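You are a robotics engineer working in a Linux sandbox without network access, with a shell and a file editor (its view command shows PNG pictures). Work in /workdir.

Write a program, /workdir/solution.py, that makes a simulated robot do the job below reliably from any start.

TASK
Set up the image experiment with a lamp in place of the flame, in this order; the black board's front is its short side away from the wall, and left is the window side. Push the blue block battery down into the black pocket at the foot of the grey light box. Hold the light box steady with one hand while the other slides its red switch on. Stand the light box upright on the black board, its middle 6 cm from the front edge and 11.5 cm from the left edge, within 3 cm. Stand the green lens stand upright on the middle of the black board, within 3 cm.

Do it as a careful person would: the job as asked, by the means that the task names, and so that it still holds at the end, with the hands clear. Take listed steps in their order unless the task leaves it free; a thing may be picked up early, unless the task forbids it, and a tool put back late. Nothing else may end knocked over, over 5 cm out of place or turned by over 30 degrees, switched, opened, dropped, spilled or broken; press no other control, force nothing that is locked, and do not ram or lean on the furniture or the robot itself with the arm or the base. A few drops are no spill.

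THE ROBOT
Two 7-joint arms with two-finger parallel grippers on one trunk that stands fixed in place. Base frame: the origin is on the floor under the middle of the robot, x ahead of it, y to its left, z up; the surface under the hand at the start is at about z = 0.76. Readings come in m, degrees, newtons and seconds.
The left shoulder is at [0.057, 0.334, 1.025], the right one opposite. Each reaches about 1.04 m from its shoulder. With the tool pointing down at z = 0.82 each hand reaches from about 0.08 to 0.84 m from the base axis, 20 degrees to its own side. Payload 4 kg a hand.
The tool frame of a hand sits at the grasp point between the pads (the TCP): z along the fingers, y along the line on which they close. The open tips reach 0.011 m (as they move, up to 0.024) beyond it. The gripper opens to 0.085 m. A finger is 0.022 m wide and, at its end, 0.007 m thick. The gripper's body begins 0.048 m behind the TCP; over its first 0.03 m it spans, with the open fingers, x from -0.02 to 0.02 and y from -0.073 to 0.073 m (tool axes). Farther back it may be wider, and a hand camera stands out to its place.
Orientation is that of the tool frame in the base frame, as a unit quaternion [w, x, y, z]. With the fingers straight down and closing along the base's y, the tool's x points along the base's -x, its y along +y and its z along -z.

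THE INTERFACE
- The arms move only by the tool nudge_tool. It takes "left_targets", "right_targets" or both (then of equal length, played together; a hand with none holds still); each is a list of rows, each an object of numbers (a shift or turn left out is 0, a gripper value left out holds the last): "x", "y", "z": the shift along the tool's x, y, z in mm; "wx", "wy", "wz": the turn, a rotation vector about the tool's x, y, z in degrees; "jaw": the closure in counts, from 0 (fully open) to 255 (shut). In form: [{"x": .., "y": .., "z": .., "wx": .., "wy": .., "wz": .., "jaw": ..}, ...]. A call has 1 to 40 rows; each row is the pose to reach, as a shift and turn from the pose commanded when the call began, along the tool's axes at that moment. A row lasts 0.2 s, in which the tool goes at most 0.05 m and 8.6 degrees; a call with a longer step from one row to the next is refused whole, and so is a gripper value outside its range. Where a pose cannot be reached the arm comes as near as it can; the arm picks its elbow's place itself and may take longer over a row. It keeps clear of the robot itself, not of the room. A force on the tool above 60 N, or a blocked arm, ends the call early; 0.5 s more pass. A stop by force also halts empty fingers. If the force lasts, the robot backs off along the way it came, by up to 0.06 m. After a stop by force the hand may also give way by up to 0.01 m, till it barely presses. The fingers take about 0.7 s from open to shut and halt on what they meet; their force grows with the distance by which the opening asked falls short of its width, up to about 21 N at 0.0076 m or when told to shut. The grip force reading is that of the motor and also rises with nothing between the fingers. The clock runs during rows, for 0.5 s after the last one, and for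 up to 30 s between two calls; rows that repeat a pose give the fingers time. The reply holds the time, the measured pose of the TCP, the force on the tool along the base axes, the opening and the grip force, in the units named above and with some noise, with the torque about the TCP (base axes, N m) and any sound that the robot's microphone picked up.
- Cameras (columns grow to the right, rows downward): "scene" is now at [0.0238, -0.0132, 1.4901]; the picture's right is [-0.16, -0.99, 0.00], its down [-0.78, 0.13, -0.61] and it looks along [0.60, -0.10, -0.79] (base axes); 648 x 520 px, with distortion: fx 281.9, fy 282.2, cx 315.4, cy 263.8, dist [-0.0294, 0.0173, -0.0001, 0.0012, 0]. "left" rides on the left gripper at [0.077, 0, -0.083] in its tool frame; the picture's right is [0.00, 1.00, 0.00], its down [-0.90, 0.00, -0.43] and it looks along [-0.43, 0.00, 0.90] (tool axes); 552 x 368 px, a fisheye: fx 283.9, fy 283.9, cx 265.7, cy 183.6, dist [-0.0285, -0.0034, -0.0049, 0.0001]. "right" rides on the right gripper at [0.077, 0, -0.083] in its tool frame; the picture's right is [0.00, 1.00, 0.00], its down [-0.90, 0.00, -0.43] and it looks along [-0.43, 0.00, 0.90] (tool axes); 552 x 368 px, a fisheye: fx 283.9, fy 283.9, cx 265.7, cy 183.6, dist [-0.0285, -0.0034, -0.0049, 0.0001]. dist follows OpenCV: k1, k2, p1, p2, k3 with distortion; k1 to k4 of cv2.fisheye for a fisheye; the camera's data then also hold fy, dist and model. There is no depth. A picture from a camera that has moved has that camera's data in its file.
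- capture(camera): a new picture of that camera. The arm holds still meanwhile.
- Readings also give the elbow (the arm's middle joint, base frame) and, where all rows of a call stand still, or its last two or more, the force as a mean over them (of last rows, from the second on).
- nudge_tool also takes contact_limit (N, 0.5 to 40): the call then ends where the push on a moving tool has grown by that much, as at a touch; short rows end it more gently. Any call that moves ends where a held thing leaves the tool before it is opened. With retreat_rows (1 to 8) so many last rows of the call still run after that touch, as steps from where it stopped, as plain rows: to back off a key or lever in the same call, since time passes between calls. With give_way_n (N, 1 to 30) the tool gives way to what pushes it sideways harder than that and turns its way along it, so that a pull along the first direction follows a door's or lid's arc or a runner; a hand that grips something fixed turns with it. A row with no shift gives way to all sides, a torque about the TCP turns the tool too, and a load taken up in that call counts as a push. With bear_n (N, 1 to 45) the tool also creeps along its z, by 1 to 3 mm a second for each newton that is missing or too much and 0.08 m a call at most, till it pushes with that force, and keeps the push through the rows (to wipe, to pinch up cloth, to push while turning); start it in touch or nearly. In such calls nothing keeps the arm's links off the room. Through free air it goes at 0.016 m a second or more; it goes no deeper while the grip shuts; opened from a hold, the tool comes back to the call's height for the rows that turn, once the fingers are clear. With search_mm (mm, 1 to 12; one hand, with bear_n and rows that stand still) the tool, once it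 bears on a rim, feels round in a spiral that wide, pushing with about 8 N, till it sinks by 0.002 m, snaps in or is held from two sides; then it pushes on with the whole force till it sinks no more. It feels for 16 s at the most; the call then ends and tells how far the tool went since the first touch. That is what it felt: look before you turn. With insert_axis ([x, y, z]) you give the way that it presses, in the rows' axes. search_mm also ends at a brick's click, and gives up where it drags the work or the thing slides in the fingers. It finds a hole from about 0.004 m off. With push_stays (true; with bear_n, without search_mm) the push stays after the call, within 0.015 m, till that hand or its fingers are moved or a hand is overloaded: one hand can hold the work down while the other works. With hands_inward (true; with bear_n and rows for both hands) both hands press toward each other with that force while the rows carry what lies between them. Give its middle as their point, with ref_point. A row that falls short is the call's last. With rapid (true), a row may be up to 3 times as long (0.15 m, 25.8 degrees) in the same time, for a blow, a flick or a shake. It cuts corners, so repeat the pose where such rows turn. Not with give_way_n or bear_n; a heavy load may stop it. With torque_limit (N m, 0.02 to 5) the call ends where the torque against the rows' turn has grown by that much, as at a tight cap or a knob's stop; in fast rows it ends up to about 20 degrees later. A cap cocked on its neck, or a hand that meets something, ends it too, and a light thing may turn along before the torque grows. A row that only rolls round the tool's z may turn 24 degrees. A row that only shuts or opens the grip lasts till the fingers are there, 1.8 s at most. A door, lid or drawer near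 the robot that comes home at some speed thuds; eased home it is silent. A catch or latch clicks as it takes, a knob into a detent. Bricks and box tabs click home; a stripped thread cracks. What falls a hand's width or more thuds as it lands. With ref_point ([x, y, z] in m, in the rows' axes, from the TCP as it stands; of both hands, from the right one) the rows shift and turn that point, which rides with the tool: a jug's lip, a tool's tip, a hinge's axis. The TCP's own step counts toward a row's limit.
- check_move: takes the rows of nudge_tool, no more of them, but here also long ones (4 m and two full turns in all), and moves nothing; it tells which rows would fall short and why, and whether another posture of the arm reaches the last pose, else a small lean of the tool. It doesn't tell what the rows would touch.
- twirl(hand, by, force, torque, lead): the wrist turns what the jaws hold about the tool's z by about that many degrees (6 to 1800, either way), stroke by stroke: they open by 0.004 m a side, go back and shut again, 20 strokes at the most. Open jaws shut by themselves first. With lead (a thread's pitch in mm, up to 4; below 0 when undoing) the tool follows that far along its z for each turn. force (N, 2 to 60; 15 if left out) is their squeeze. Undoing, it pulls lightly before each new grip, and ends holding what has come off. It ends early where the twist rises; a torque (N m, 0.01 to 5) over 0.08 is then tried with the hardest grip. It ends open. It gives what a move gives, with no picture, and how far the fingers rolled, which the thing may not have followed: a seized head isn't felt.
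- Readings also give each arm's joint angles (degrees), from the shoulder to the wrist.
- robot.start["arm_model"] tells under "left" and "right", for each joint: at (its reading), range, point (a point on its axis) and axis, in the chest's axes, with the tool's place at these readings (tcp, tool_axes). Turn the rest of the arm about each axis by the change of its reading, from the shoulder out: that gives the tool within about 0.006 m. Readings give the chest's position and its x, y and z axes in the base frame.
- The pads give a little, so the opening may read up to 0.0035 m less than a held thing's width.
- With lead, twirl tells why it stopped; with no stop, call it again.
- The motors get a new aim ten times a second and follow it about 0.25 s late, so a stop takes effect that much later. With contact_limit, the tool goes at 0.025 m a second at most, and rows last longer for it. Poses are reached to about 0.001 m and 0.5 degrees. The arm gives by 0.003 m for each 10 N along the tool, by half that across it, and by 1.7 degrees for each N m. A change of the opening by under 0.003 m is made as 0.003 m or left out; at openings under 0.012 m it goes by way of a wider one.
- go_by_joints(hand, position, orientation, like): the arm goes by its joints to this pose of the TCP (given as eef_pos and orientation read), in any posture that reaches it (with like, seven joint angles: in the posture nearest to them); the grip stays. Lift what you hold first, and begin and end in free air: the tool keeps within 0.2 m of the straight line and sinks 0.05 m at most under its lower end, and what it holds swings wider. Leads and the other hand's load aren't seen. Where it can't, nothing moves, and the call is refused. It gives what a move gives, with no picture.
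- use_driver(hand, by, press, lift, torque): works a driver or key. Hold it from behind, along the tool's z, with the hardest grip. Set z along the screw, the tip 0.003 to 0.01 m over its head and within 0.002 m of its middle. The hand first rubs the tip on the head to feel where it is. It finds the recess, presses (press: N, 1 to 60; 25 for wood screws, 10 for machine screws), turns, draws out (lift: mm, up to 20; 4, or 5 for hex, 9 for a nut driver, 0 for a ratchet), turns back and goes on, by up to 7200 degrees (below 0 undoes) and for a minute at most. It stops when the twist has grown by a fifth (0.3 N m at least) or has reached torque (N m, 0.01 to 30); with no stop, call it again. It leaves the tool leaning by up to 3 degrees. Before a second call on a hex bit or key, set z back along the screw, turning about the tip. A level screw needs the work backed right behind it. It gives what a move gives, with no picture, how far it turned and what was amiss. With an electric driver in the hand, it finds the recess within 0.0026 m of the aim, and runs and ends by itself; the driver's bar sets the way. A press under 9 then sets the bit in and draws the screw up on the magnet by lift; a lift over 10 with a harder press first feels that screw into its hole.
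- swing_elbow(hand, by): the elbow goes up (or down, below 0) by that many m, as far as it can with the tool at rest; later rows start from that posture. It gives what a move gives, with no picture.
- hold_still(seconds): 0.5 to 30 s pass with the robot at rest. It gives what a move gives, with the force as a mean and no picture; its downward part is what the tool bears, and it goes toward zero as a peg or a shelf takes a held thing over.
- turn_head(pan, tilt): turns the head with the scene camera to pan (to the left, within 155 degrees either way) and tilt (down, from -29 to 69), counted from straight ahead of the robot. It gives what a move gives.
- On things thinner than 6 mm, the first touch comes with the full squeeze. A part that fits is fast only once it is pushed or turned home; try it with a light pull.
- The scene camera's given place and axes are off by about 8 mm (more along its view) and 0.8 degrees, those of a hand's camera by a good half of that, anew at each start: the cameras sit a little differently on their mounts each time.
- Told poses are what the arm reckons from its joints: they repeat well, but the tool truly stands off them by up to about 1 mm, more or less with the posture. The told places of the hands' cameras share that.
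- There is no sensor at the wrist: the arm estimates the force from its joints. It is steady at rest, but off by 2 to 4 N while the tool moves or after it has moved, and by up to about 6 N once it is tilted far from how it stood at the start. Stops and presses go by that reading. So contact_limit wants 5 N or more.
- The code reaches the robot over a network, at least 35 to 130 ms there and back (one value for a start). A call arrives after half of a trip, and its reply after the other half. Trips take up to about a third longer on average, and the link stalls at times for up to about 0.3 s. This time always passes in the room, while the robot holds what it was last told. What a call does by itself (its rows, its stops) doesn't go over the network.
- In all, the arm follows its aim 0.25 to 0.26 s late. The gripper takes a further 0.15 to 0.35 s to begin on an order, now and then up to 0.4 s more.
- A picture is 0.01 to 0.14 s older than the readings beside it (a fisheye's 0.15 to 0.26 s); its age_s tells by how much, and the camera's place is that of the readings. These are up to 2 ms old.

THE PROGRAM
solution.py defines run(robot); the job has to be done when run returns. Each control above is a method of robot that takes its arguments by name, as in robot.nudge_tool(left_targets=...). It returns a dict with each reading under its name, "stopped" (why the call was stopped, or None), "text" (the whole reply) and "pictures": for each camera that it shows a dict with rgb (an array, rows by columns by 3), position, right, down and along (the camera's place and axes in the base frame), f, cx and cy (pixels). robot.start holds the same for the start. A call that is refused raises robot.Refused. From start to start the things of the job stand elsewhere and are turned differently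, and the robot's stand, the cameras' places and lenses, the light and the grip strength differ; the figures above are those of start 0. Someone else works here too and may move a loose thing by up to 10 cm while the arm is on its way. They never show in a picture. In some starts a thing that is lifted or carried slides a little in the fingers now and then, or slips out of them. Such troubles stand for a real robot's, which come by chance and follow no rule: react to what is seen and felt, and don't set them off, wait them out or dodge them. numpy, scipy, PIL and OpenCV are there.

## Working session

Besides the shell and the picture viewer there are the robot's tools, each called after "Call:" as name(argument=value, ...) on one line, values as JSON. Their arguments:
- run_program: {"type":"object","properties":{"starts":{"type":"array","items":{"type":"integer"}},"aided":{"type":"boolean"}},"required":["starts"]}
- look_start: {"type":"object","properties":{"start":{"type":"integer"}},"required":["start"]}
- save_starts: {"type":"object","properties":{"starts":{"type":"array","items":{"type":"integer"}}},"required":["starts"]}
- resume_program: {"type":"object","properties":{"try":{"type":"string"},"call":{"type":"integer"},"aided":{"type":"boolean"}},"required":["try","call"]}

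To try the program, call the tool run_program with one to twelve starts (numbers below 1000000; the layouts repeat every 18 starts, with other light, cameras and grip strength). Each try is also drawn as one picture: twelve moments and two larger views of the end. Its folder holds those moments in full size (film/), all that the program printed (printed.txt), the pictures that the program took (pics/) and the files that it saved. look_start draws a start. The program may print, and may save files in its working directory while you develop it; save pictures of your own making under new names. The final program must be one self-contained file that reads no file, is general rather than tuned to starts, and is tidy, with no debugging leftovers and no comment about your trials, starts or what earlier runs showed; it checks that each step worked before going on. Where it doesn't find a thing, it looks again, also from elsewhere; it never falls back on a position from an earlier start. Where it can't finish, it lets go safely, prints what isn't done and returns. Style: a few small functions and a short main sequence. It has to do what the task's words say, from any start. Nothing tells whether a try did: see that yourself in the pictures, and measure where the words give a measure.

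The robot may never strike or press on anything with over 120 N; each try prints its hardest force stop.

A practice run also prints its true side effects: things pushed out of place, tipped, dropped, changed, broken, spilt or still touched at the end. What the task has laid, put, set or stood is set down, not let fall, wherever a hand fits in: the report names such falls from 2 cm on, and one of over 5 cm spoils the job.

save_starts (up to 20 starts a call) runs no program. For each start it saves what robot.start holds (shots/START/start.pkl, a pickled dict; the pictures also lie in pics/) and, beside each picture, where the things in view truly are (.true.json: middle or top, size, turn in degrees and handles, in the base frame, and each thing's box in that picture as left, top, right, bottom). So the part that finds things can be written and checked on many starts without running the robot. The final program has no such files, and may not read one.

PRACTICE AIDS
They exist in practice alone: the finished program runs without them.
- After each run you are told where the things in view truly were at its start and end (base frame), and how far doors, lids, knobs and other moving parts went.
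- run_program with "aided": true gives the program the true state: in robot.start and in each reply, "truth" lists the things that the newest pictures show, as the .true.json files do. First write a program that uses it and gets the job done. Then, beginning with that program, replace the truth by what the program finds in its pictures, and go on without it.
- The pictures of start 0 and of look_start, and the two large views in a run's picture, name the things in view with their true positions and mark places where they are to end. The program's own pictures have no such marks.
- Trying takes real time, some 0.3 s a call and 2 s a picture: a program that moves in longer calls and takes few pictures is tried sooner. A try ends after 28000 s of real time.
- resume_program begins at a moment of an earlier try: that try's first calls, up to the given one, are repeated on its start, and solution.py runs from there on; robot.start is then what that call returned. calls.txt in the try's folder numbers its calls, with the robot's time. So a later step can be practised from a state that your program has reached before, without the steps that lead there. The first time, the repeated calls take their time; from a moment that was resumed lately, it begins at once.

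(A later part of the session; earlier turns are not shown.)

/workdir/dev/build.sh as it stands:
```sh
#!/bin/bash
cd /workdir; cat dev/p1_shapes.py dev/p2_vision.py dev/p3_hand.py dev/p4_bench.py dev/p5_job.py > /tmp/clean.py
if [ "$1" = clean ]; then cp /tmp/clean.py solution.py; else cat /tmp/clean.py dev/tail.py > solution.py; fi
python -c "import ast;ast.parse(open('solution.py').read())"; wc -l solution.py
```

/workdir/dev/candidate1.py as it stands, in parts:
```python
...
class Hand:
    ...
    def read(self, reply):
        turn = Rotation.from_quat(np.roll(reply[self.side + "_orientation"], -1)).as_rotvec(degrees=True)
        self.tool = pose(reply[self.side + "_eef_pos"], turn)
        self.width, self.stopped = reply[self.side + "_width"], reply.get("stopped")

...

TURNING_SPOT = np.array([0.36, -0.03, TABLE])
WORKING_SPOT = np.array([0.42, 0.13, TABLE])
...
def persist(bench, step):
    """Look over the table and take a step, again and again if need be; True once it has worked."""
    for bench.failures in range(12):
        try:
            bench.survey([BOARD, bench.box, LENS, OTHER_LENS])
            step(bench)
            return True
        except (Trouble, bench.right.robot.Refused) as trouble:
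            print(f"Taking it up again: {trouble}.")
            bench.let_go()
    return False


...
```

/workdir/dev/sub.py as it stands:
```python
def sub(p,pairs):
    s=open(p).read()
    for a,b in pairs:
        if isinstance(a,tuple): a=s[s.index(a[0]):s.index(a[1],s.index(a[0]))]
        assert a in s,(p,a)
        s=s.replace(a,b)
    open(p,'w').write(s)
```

View /tmp/s116_0.png

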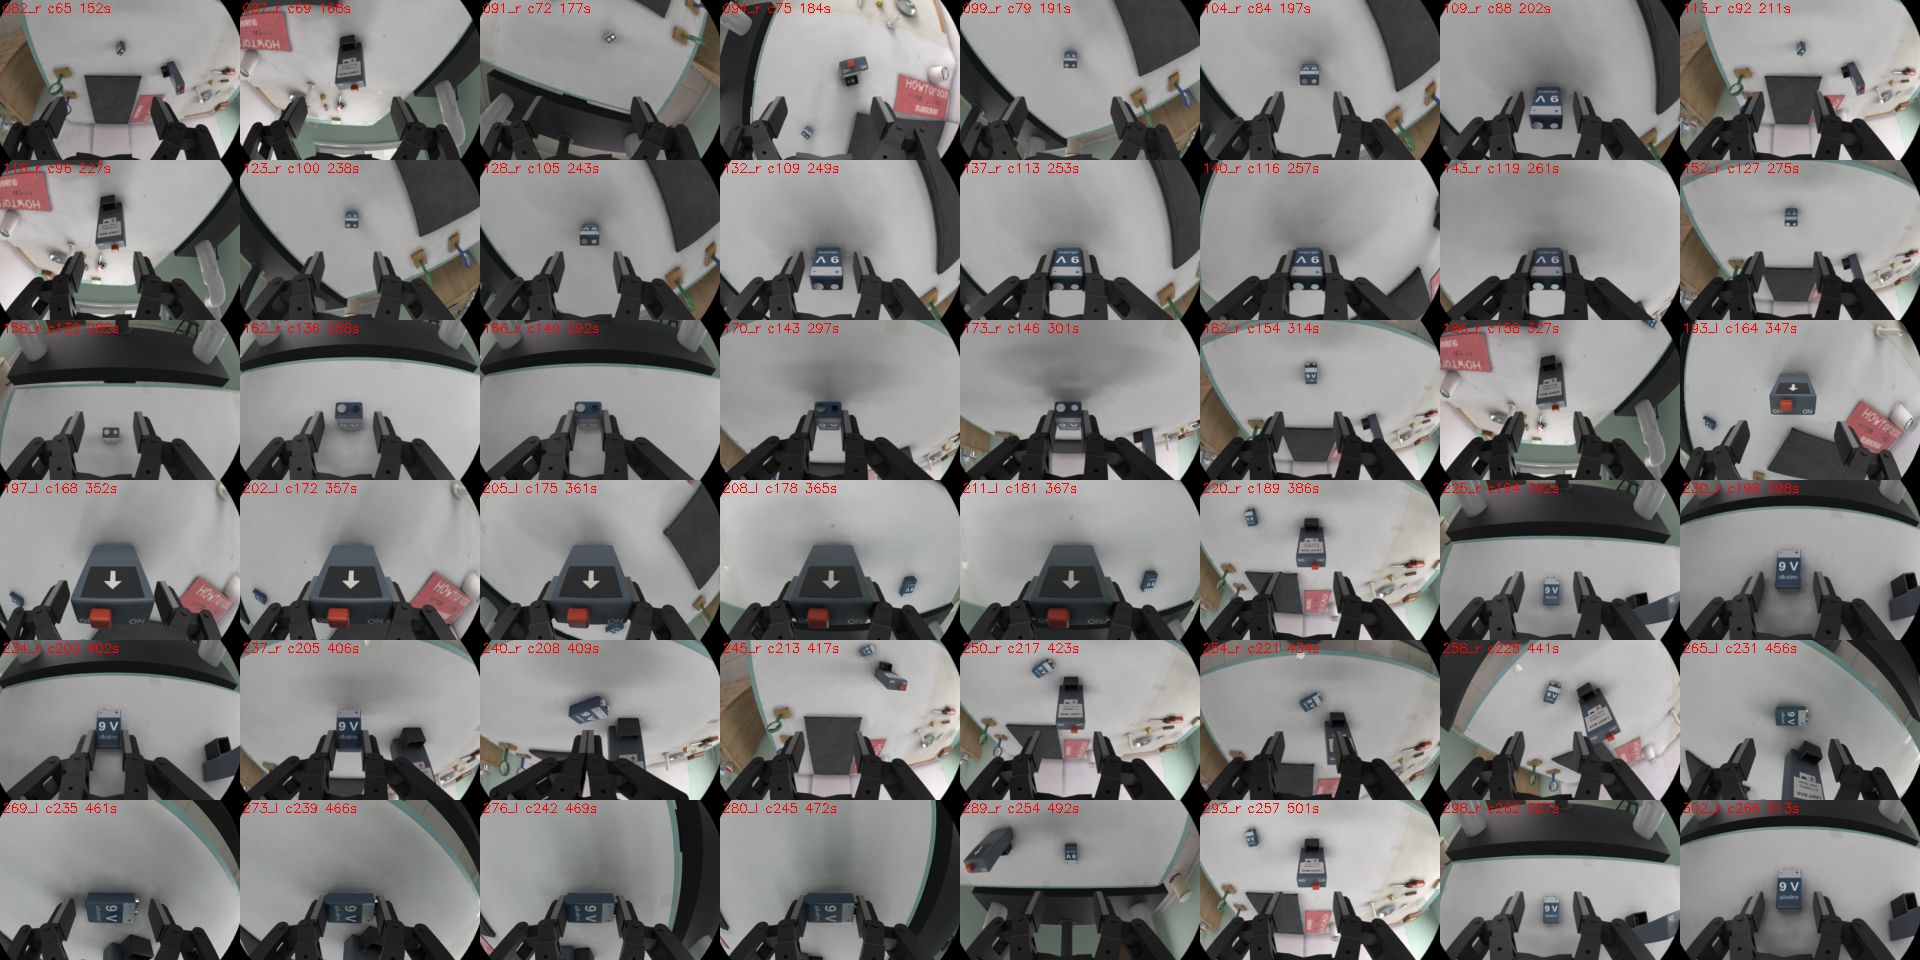

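View /tmp/s116_1.png

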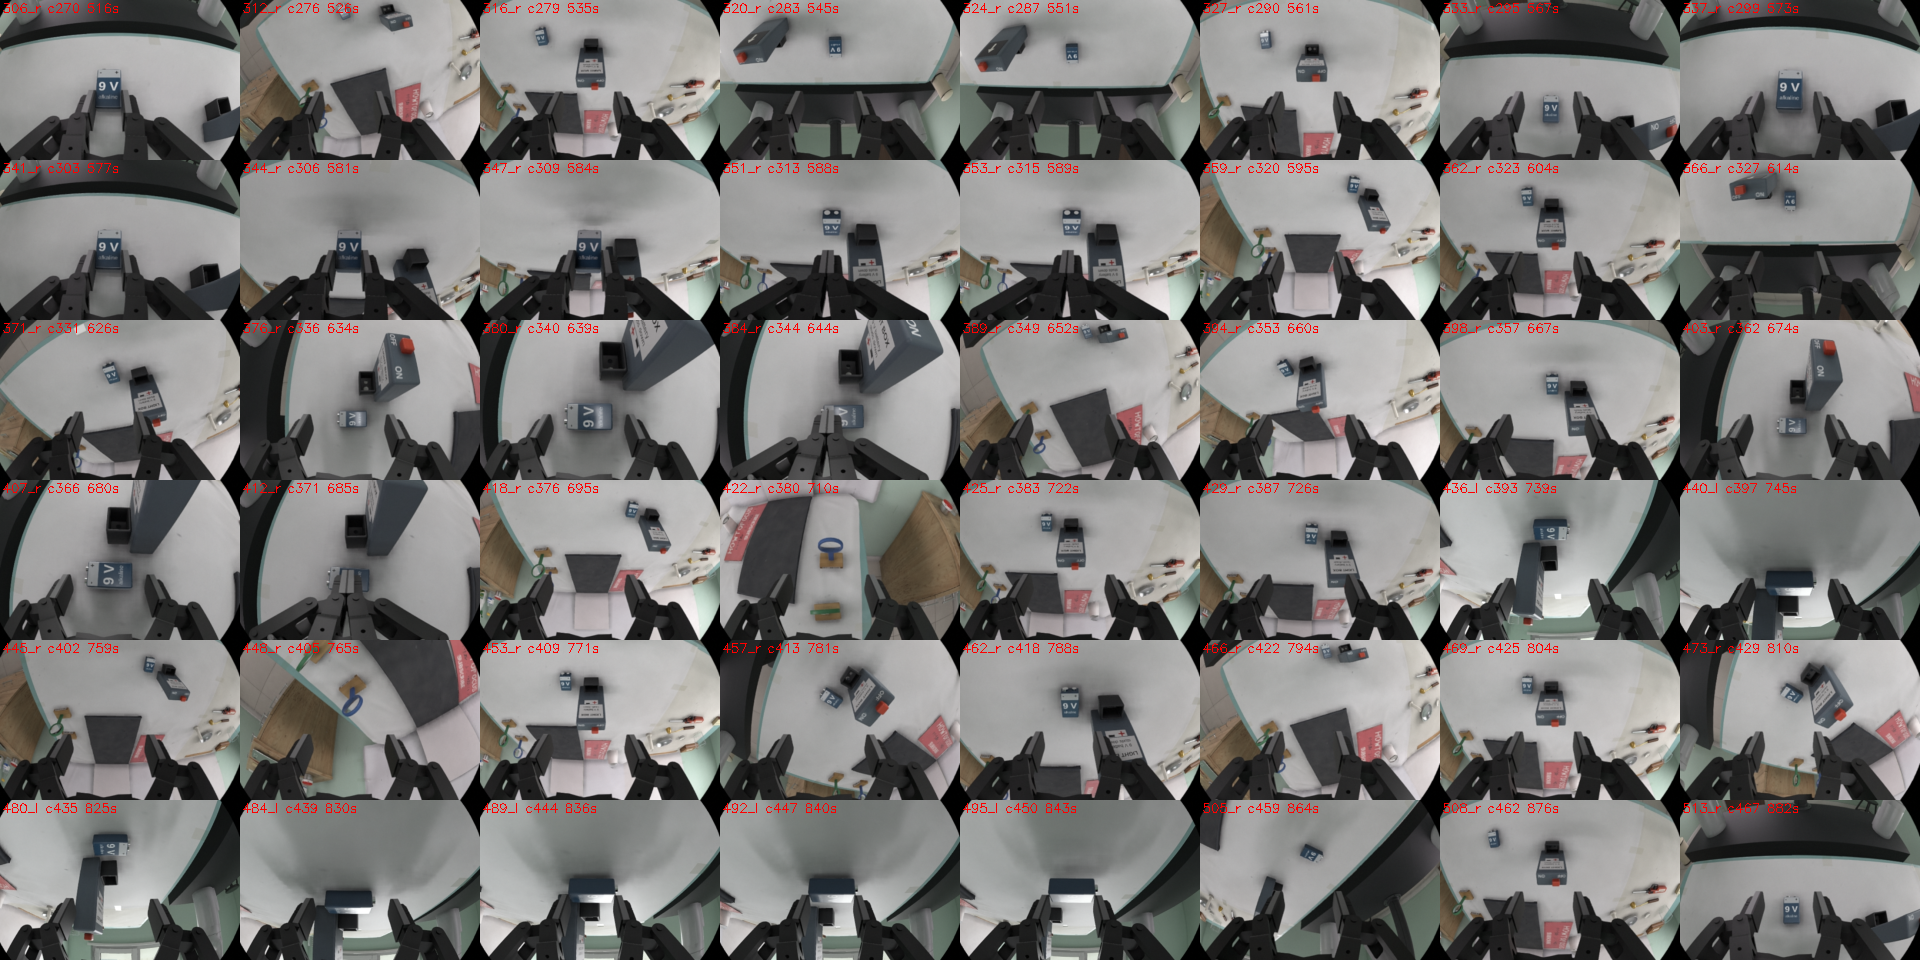

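View /tmp/s116_2.png

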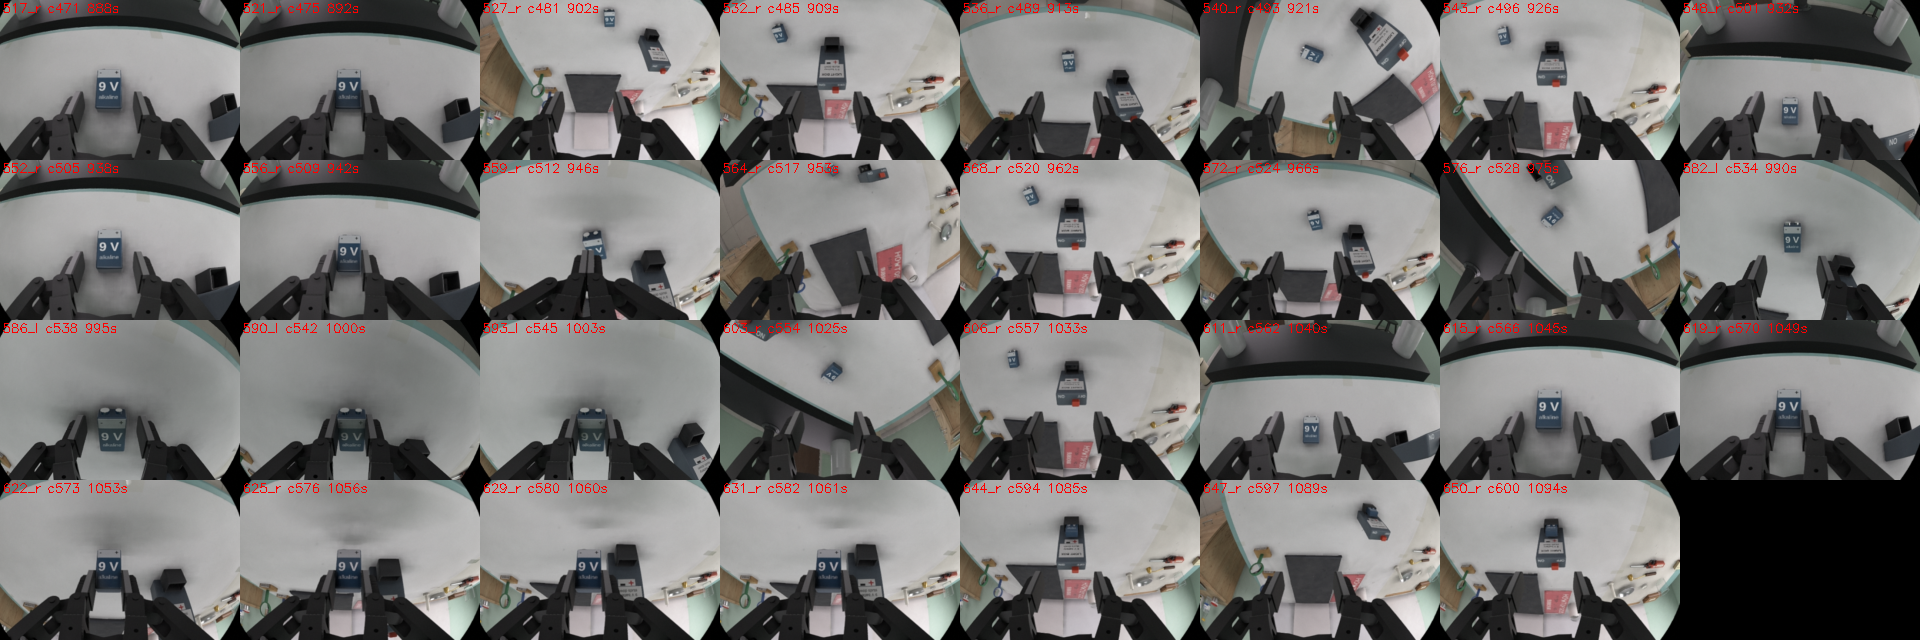

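```bash
cd /workdir; python - <<'E'
exec(open('dev/sub.py').read())
sub('dev/p5_job.py',[("for bench.failures in range(12):","for bench.failures in range(ATTEMPTS):"),
("TURNING_SPOT = np.array","ATTEMPTS = 25  # at each step\nTURNING_SPOT = np.array")])
E
dev/build.sh clean; diff solution.py dev/candidate1.py
cat > dev/sheet.py <<'E'
import sys,glob,cv2,numpy as np,os
run,t0,t1=sys.argv[1],float(sys.argv[2]),float(sys.argv[3])
os.chdir(glob.glob(f'/workdir/runs/*{run}*')[-1])
fs=sorted(glob.glob('pics/*.png'),key=lambda f:int(os.path.basename(f).split('_')[0]))
calls=[l.split() for l in open('calls.txt')]
caps=[(int(c[0]),float(c[1])) for c in calls if c[3]=='capture']
sel=[(f,c) for f,c in zip(fs[len(fs)-len(caps):],caps) if t0<c[1]<t1]
print(len(sel)); tiles=[]
for f,c in sel[:56]:
    im=cv2.resize(cv2.imread(f),(210,140),interpolation=cv2.INTER_AREA)
    cv2.putText(im,f"{os.path.basename(f)[:5]} c{c[0]} {c[1]:.0f}s",(2,12),0,0.42,(0,0,255),1); tiles.append(im)
while len(tiles)%8: tiles.append(np.zeros_like(tiles[0]))
cv2.imwrite('/tmp/a.png',np.vstack([np.hstack(tiles[i:i+8]) for i in range(0,len(tiles),8)]))
E
python dev/sheet.py 022_start124 520 900
```

```text
1171 solution.py
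914d913
< ATTEMPTS = 25  # at each step
1145c1144
<     for bench.failures in range(ATTEMPTS):
---
>     for bench.failures in range(12):
34
```

View /tmp/a.png

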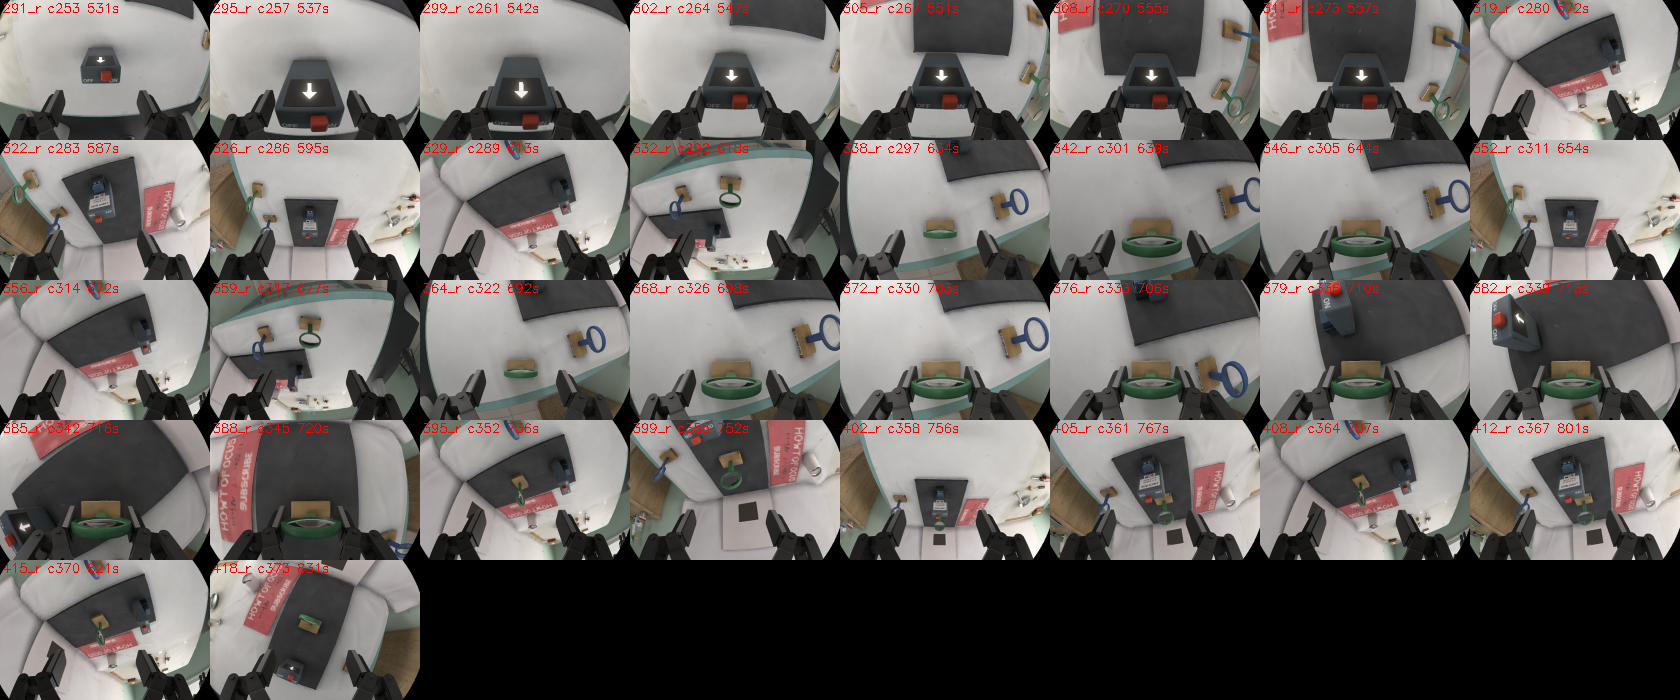

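Call:
run_program(starts=[2016,2017,2018,2019,2020,2021,2022,2023,2024,2025,2026,2027], aided=false)

```text
start 2016: the program ran to its end; ended at 637 s after 332 calls; force stops 0; side effects: none; picture: runs/023_start2016/film.png
truly, at the start (base frame, m): block battery middle [0.405, -0.011, 0.784], turned -63.0 degrees; light box battery well top [0.456, 0.191, 0.764], turned -120.0 degrees; light box middle [0.469, 0.183, 0.818], turned -120.0 degrees; light box switch middle [0.487, 0.182, 0.882], slid to 0.0 (shut 0.0, open 0.016); base board middle [0.742, -0.001, 0.768], turned 92.0 degrees; medium-focus convex lens stand middle [0.492, -0.167, 0.82], turned 137.0 degrees
truly, at the end (base frame, m): block battery middle [0.565, -0.01, 0.804], turned -88.0 degrees; light box battery well top [0.564, -0.011, 0.78], turned -88.0 degrees; light box middle [0.579, -0.01, 0.833], turned -88.0 degrees; light box switch middle [0.596, -0.018, 0.897], slid to 0.016 (shut 0.0, open 0.016); base board middle [0.742, -0.001, 0.768], turned 92.0 degrees; medium-focus convex lens stand middle [0.742, 0.0, 0.835], turned 92.0 degrees; lighter trigger middle [0.488, 0.616, 0.77], slid to -0.0 (shut 0.0, open 0.008); candle middle [0.63, 0.44, 0.804], turned -70.0 degrees; gas lighter middle [0.493, 0.601, 0.77], turned -90.0 degrees
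truly, parts that move: light box switch slides from 0 (shut) to 16 (open) mm: 0 at the start, 0 to 16 on the way, 16 at the end; lighter trigger slides from 0 (shut) to 8 (open) mm: -0 at the start, -0 to -0 on the way, -0 at the end; lens slit turns from 55 (shut) to 0 (open) degrees: 55 at the start, 55 to 55 on the way, 55 at the end

start 2017: the program ran to its end; ended at 763 s after 418 calls; force stops 0; side effects: none; picture: runs/023_start2017/film.png
truly, at the start (base frame, m): block battery middle [0.466, 0.035, 0.784], turned 146.0 degrees; light box battery well top [0.552, 0.207, 0.764], turned -100.0 degrees; light box middle [0.567, 0.204, 0.818], turned -100.0 degrees; light box switch middle [0.584, 0.209, 0.882], slid to 0.0 (shut 0.0, open 0.016); base board middle [0.813, -0.044, 0.768], turned -92.0 degrees; medium-focus convex lens stand middle [0.55, -0.25, 0.82], turned -90.0 degrees; concave lens stand middle [0.72, -0.25, 0.82], turned -90.0 degrees
truly, at the end (base frame, m): block battery middle [0.633, -0.043, 0.804], turned -91.0 degrees; light box battery well top [0.634, -0.044, 0.78], turned -91.0 degrees; light box middle [0.649, -0.045, 0.833], turned -91.0 degrees; light box switch middle [0.665, -0.053, 0.897], slid to 0.016 (shut 0.0, open 0.016); base board middle [0.813, -0.044, 0.768], turned -92.0 degrees; medium-focus convex lens stand middle [0.814, -0.043, 0.835], turned -92.0 degrees; lighter trigger middle [0.538, 0.566, 0.77], slid to -0.0 (shut 0.0, open 0.008); gas lighter middle [0.543, 0.551, 0.77], turned -90.0 degrees; candle middle [0.68, 0.39, 0.804], turned -70.0 degrees
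truly, parts that move: light box switch slides from 0 (shut) to 16 (open) mm: 0 at the start, 0 to 16 on the way, 16 at the end; lighter trigger slides from 0 (shut) to 8 (open) mm: -0 at the start, -0 to -0 on the way, -0 at the end; lens slit turns from 55 (shut) to 0 (open) degrees: 55 at the start, 55 to 55 on the way, 55 at the end
Taking it up again: the battery isn't as it was last seen.

start 2018: the program ran to its end; ended at 777 s after 383 calls; force stops 0; side effects: none; picture: runs/023_start2018/film.png
truly, at the start (base frame, m): block battery middle [0.485, -0.113, 0.784], turned 119.0 degrees; light box battery well top [0.549, 0.122, 0.764], turned -21.0 degrees; light box middle [0.555, 0.136, 0.818], turned -21.0 degrees; light box switch middle [0.553, 0.154, 0.882], slid to 0.0 (shut 0.0, open 0.016); base board middle [0.813, -0.044, 0.768], turned -92.0 degrees; medium-focus convex lens stand middle [0.554, -0.242, 0.82], turned -158.0 degrees; concave lens stand middle [0.72, -0.25, 0.82], turned -90.0 degrees
truly, at the end (base frame, m): block battery middle [0.633, -0.042, 0.804], turned -91.0 degrees; light box battery well top [0.634, -0.044, 0.78], turned -91.0 degrees; light box middle [0.65, -0.044, 0.833], turned -91.0 degrees; light box switch middle [0.666, -0.052, 0.897], slid to 0.016 (shut 0.0, open 0.016); base board middle [0.813, -0.044, 0.768], turned -92.0 degrees; medium-focus convex lens stand middle [0.813, -0.043, 0.835], turned -91.0 degrees; lighter trigger middle [0.538, 0.566, 0.77], slid to -0.0 (shut 0.0, open 0.008); gas lighter middle [0.543, 0.552, 0.77], turned -90.0 degrees; candle middle [0.68, 0.39, 0.804], turned -70.0 degrees
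truly, parts that move: light box switch slides from 0 (shut) to 16 (open) mm: 0 at the start, 0 to 16 on the way, 16 at the end; lighter trigger slides from 0 (shut) to 8 (open) mm: -0 at the start, -0 to -0 on the way, -0 at the end; lens slit turns from 55 (shut) to 0 (open) degrees: 55 at the start, 55 to 55 on the way, 55 at the end
Taking it up again: the battery isn't as it was last seen.

start 2019: the program ran to its end; ended at 880 s after 455 calls; force stops 0; side effects: none; picture: runs/023_start2019/film.png
truly, at the start (base frame, m): block battery middle [0.438, 0.127, 0.784], turned -28.0 degrees; light box battery well top [0.546, 0.204, 0.764], turned -79.0 degrees; light box middle [0.561, 0.207, 0.818], turned -79.0 degrees; light box switch middle [0.576, 0.218, 0.882], slid to 0.0 (shut 0.0, open 0.016); base board middle [0.789, -0.062, 0.768], turned 93.0 degrees; medium-focus convex lens stand middle [0.55, -0.25, 0.82], turned -90.0 degrees
truly, at the end (base frame, m): block battery middle [0.612, -0.074, 0.804], turned -86.0 degrees; light box battery well top [0.611, -0.075, 0.78], turned -87.0 degrees; light box middle [0.626, -0.074, 0.833], turned -87.0 degrees; light box switch middle [0.643, -0.081, 0.897], slid to 0.016 (shut 0.0, open 0.016); base board middle [0.789, -0.062, 0.768], turned 93.0 degrees; medium-focus convex lens stand middle [0.789, -0.062, 0.835], turned -86.0 degrees; lighter trigger middle [0.538, 0.566, 0.77], slid to -0.0 (shut 0.0, open 0.008); gas lighter middle [0.543, 0.551, 0.77], turned -90.0 degrees; candle middle [0.68, 0.39, 0.804], turned -70.0 degrees
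truly, parts that move: light box switch slides from 0 (shut) to 16 (open) mm: 0 at the start, 0 to 16 on the way, 16 at the end; lighter trigger slides from 0 (shut) to 8 (open) mm: -0 at the start, -0 to -0 on the way, -0 at the end; lens slit turns from 55 (shut) to 0 (open) degrees: 55 at the start, 55 to 55 on the way, 55 at the end
Taking it up again: the battery isn't as it was last seen.
Taking it up again: the battery slipped out.

start 2020: the program ran to its end; ended at 810 s after 416 calls; force stops 0; side effects: none; picture: runs/023_start2020/film.png
truly, at the start (base frame, m): block battery middle [0.285, -0.01, 0.784], turned 37.0 degrees; light box battery well top [0.522, 0.097, 0.764], turned -115.0 degrees; light box middle [0.535, 0.091, 0.818], turned -115.0 degrees; light box switch middle [0.553, 0.091, 0.882], slid to 0.0 (shut 0.0, open 0.016); base board middle [0.813, -0.044, 0.768], turned -92.0 degrees; medium-focus convex lens stand middle [0.541, -0.27, 0.82], turned -25.0 degrees; concave lens stand middle [0.72, -0.25, 0.82], turned -90.0 degrees
truly, at the end (base frame, m): block battery middle [0.635, -0.042, 0.804], turned -91.0 degrees; light box battery well top [0.635, -0.044, 0.78], turned -91.0 degrees; light box middle [0.65, -0.044, 0.833], turned -91.0 degrees; light box switch middle [0.666, -0.053, 0.897], slid to 0.016 (shut 0.0, open 0.016); base board middle [0.813, -0.044, 0.768], turned -92.0 degrees; medium-focus convex lens stand middle [0.815, -0.043, 0.835], turned -92.0 degrees; lighter trigger middle [0.538, 0.566, 0.77], slid to -0.0 (shut 0.0, open 0.008); gas lighter middle [0.543, 0.551, 0.77], turned -90.0 degrees; candle middle [0.68, 0.39, 0.804], turned -70.0 degrees
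truly, parts that move: light box switch slides from 0 (shut) to 16 (open) mm: 0 at the start, 0 to 16 on the way, 16 at the end; lighter trigger slides from 0 (shut) to 8 (open) mm: -0 at the start, -0 to -0 on the way, -0 at the end; lens slit turns from 55 (shut) to 0 (open) degrees: 55 at the start, 55 to 55 on the way, 55 at the end
Taking it up again: the battery isn't as it was last seen.

start 2021: the program ran to its end; ended at 782 s after 376 calls; force stops 0; side effects: none; picture: runs/023_start2021/film.png
truly, at the start (base frame, m): block battery middle [0.503, 0.07, 0.784], turned 180.0 degrees; light box battery well top [0.546, 0.262, 0.764], turned -152.0 degrees; light box middle [0.553, 0.249, 0.818], turned -152.0 degrees; light box switch middle [0.568, 0.238, 0.882], slid to 0.0 (shut 0.0, open 0.016); base board middle [0.813, 0.006, 0.768], turned -92.0 degrees; medium-focus convex lens stand middle [0.561, -0.171, 0.82], turned 123.0 degrees
truly, at the end (base frame, m): block battery middle [0.636, 0.005, 0.804], turned -91.0 degrees; light box battery well top [0.636, 0.004, 0.78], turned -91.0 degrees; light box middle [0.651, 0.004, 0.833], turned -91.0 degrees; light box switch middle [0.667, -0.004, 0.897], slid to 0.016 (shut 0.0, open 0.016); base board middle [0.813, 0.006, 0.768], turned -92.0 degrees; medium-focus convex lens stand middle [0.814, 0.006, 0.835], turned 88.0 degrees; gas lighter middle [0.543, 0.601, 0.77], turned -90.0 degrees; candle middle [0.68, 0.44, 0.804], turned -70.0 degrees
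truly, parts that move: light box switch slides from 0 (shut) to 16 (open) mm: 0 at the start, 0 to 16 on the way, 16 at the end; lighter trigger slides from 0 (shut) to 8 (open) mm: -0 at the start, -0 to -0 on the way, -0 at the end; lens slit turns from 55 (shut) to 0 (open) degrees: 55 at the start, 55 to 55 on the way, 55 at the end
Taking it up again: the battery isn't as it was last seen.

start 2022: the program ran to its end; ended at 745 s after 374 calls; force stops 0; side effects: none; picture: runs/023_start2022/film.png
truly, at the start (base frame, m): block battery middle [0.497, -0.068, 0.784], turned 23.0 degrees; light box middle [0.554, 0.135, 0.818], turned 114.0 degrees; light box switch middle [0.542, 0.121, 0.882], slid to 0.0 (shut 0.0, open 0.016); base board middle [0.813, -0.094, 0.768], turned -92.0 degrees; medium-focus convex lens stand middle [0.561, -0.274, 0.82], turned 170.0 degrees
truly, at the end (base frame, m): block battery middle [0.636, -0.093, 0.804], turned -92.0 degrees; light box battery well top [0.635, -0.094, 0.78], turned -92.0 degrees; light box middle [0.65, -0.094, 0.833], turned -92.0 degrees; light box switch middle [0.666, -0.103, 0.897], slid to 0.016 (shut 0.0, open 0.016); base board middle [0.813, -0.094, 0.768], turned -92.0 degrees; medium-focus convex lens stand middle [0.814, -0.093, 0.835], turned 89.0 degrees; lighter trigger middle [0.538, 0.516, 0.77], slid to -0.0 (shut 0.0, open 0.008); gas lighter middle [0.543, 0.501, 0.77], turned -90.0 degrees; candle snuffer middle [0.629, 0.514, 0.774], turned -86.0 degrees; candle middle [0.68, 0.34, 0.804], turned -70.0 degrees
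truly, parts that move: light box switch slides from 0 (shut) to 16 (open) mm: 0 at the start, 0 to 16 on the way, 16 at the end; lighter trigger slides from 0 (shut) to 8 (open) mm: -0 at the start, -0 to -0 on the way, -0 at the end; lens slit turns from 55 (shut) to 0 (open) degrees: 55 at the start, 55 to 55 on the way, 55 at the end
Taking it up again: the battery isn't as it was last seen.

start 2023: the program ran to its end; ended at 707 s after 362 calls; force stops 0; side effects: none; picture: runs/023_start2023/film.png
truly, at the start (base frame, m): block battery middle [0.251, -0.012, 0.784], turned 71.0 degrees; light box battery well top [0.501, 0.146, 0.764], turned 138.0 degrees; light box middle [0.491, 0.134, 0.818], turned 138.0 degrees; light box switch middle [0.486, 0.117, 0.882], slid to 0.0 (shut 0.0, open 0.016); base board middle [0.763, -0.094, 0.768], turned -92.0 degrees; medium-focus convex lens stand middle [0.52, -0.32, 0.82], turned 126.0 degrees; candle middle [0.63, 0.34, 0.804], turned -70.0 degrees
truly, at the end (base frame, m): block battery middle [0.586, -0.092, 0.804], turned -91.0 degrees; light box battery well top [0.585, -0.093, 0.78], turned -91.0 degrees; light box middle [0.6, -0.094, 0.833], turned -91.0 degrees; light box switch middle [0.616, -0.102, 0.897], slid to 0.016 (shut 0.0, open 0.016); base board middle [0.763, -0.094, 0.768], turned -92.0 degrees; medium-focus convex lens stand middle [0.763, -0.092, 0.835], turned 89.0 degrees; lighter trigger middle [0.488, 0.516, 0.77], slid to -0.0 (shut 0.0, open 0.008); gas lighter middle [0.493, 0.501, 0.77], turned -90.0 degrees; candle snuffer middle [0.579, 0.514, 0.774], turned -86.0 degrees; candle middle [0.63, 0.34, 0.804], turned -70.0 degrees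; concave lens stand middle [0.67, -0.3, 0.82], turned -90.0 degrees
truly, parts that move: light box switch slides from 0 (shut) to 16 (open) mm: 0 at the start, 0 to 16 on the way, 16 at the end; lighter trigger slides from 0 (shut) to 8 (open) mm: -0 at the start, -0 to -0 on the way, -0 at the end; lens slit turns from 55 (shut) to 0 (open) degrees: 55 at the start, 55 to 55 on the way, 55 at the end
Taking it up again: the battery isn't as it was last seen.

start 2024: the program ran to its end; ended at 762 s after 394 calls; force stops 0; side effects: none; picture: runs/023_start2024/film.png
truly, at the start (base frame, m): block battery middle [0.461, -0.014, 0.784], turned 148.0 degrees; light box battery well top [0.563, 0.162, 0.764], turned 24.0 degrees; light box middle [0.557, 0.176, 0.818], turned 24.0 degrees; light box switch middle [0.543, 0.188, 0.882], slid to 0.0 (shut 0.0, open 0.016); base board middle [0.813, -0.044, 0.768], turned -92.0 degrees; medium-focus convex lens stand middle [0.576, -0.24, 0.82], turned 95.0 degrees
truly, at the end (base frame, m): block battery middle [0.637, -0.042, 0.804], turned -92.0 degrees; light box battery well top [0.638, -0.043, 0.78], turned -92.0 degrees; light box middle [0.653, -0.044, 0.833], turned -92.0 degrees; light box switch middle [0.669, -0.052, 0.897], slid to 0.016 (shut 0.0, open 0.016); base board middle [0.813, -0.044, 0.768], turned -92.0 degrees; medium-focus convex lens stand middle [0.815, -0.043, 0.835], turned 89.0 degrees; lighter trigger middle [0.538, 0.566, 0.77], slid to -0.0 (shut 0.0, open 0.008); gas lighter middle [0.543, 0.551, 0.77], turned -90.0 degrees; candle middle [0.68, 0.39, 0.804], turned -70.0 degrees
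truly, parts that move: light box switch slides from 0 (shut) to 16 (open) mm: 0 at the start, 0 to 16 on the way, 16 at the end; lighter trigger slides from 0 (shut) to 8 (open) mm: -0 at the start, -0 to -0 on the way, -0 at the end; lens slit turns from 55 (shut) to 0 (open) degrees: 55 at the start, 55 to 55 on the way, 55 at the end
Taking it up again: the right hand didn't arrive (stopped in row 11 (right hand): the held thing left the tool; the commanded pose is now the measured one).

start 2025: the program ran to its end; ended at 1014 s after 504 calls; force stops 0; side effects: none; picture: runs/023_start2025/film.png
truly, at the start (base frame, m): block battery middle [0.524, 0.097, 0.784], turned 34.0 degrees; light box battery well top [0.614, 0.138, 0.764], turned -156.0 degrees; light box middle [0.62, 0.124, 0.818], turned -156.0 degrees; light box switch middle [0.634, 0.112, 0.882], slid to 0.0 (shut 0.0, open 0.016); base board middle [0.863, -0.044, 0.768], turned -92.0 degrees; medium-focus convex lens stand middle [0.603, -0.233, 0.82], turned 68.0 degrees
truly, at the end (base frame, m): block battery middle [0.685, -0.043, 0.804], turned -92.0 degrees; light box battery well top [0.686, -0.044, 0.78], turned -92.0 degrees; light box middle [0.701, -0.044, 0.833], turned -92.0 degrees; light box switch middle [0.717, -0.053, 0.897], slid to 0.016 (shut 0.0, open 0.016); base board middle [0.863, -0.044, 0.768], turned -92.0 degrees; medium-focus convex lens stand middle [0.863, -0.043, 0.835], turned 89.0 degrees; lighter trigger middle [0.588, 0.566, 0.77], slid to -0.0 (shut 0.0, open 0.008); gas lighter middle [0.593, 0.551, 0.77], turned -90.0 degrees
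truly, parts that move: light box switch slides from 0 (shut) to 16 (open) mm: 0 at the start, 0 to 16 on the way, 16 at the end; lighter trigger slides from 0 (shut) to 8 (open) mm: -0 at the start, -0 to -0 on the way, -0 at the end; lens slit turns from 55 (shut) to 0 (open) degrees: 55 at the start, 55 to 55 on the way, 55 at the end
Taking it up again: the battery isn't as it was last seen.

start 2026: the program ran to its end; ended at 763 s after 380 calls; force stops 0; side effects: none; picture: runs/023_start2026/film.png
truly, at the start (base frame, m): block battery middle [0.407, 0.109, 0.784], turned -42.0 degrees; light box battery well top [0.544, 0.149, 0.764], turned -83.0 degrees; light box middle [0.559, 0.151, 0.818], turned -83.0 degrees; light box switch middle [0.574, 0.161, 0.882], slid to 0.0 (shut 0.0, open 0.016); base board middle [0.813, -0.094, 0.768], turned -92.0 degrees; medium-focus convex lens stand middle [0.564, -0.29, 0.82], turned -179.0 degrees; candle middle [0.68, 0.34, 0.804], turned -70.0 degrees
truly, at the end (base frame, m): block battery middle [0.632, -0.094, 0.804], turned -91.0 degrees; light box battery well top [0.633, -0.094, 0.78], turned -91.0 degrees; light box middle [0.648, -0.094, 0.833], turned -91.0 degrees; light box switch middle [0.665, -0.103, 0.897], slid to 0.016 (shut 0.0, open 0.016); base board middle [0.813, -0.094, 0.768], turned -92.0 degrees; medium-focus convex lens stand middle [0.812, -0.093, 0.835], turned -90.0 degrees; lighter trigger middle [0.538, 0.516, 0.77], slid to -0.0 (shut 0.0, open 0.008); gas lighter middle [0.543, 0.501, 0.77], turned -90.0 degrees; candle snuffer middle [0.629, 0.514, 0.774], turned -86.0 degrees; candle middle [0.68, 0.34, 0.804], turned -70.0 degrees
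truly, parts that move: light box switch slides from 0 (shut) to 16 (open) mm: 0 at the start, 0 to 16 on the way, 16 at the end; lighter trigger slides from 0 (shut) to 8 (open) mm: -0 at the start, -0 to -0 on the way, -0 at the end; lens slit turns from 55 (shut) to 0 (open) degrees: 55 at the start, 55 to 55 on the way, 55 at the end
Taking it up again: the battery isn't as it was last seen.

start 2027: the program ran to its end; ended at 1220 s after 638 calls; force stops 0; side effects: none; picture: runs/023_start2027/film.png
truly, at the start (base frame, m): block battery middle [0.527, 0.086, 0.784], turned 24.0 degrees; light box battery well top [0.578, 0.139, 0.764], turned -87.0 degrees; light box middle [0.593, 0.14, 0.818], turned -87.0 degrees; light box switch middle [0.609, 0.149, 0.882], slid to 0.0 (shut 0.0, open 0.016); base board middle [0.799, -0.029, 0.768], turned 87.0 degrees; medium-focus convex lens stand middle [0.604, -0.229, 0.82], turned -65.0 degrees
truly, at the end (base frame, m): block battery middle [0.621, -0.025, 0.804], turned -93.0 degrees; light box battery well top [0.621, -0.025, 0.78], turned -93.0 degrees; light box middle [0.636, -0.026, 0.833], turned -93.0 degrees; light box switch middle [0.651, -0.034, 0.897], slid to 0.016 (shut 0.0, open 0.016); base board middle [0.799, -0.029, 0.768], turned 87.0 degrees; medium-focus convex lens stand middle [0.801, -0.029, 0.835], turned -93.0 degrees; lighter trigger middle [0.588, 0.566, 0.77], slid to -0.0 (shut 0.0, open 0.008); gas lighter middle [0.593, 0.551, 0.77], turned -90.0 degrees
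truly, parts that move: light box switch slides from 0 (shut) to 16 (open) mm: 0 at the start, 0 to 16 on the way, 16 at the end; lighter trigger slides from 0 (shut) to 8 (open) mm: -0 at the start, -0 to -0 on the way, -0 at the end; lens slit turns from 55 (shut) to 0 (open) degrees: 55 at the start, 55 to 55 on the way, 55 at the end
Taking it up again: the battery slipped out.
Taking it up again: the battery slipped out.
Taking it up again: the right hand didn't arrive (stopped in row 5 (right hand): the held thing left the tool; the commanded pose is now the measured one).
```

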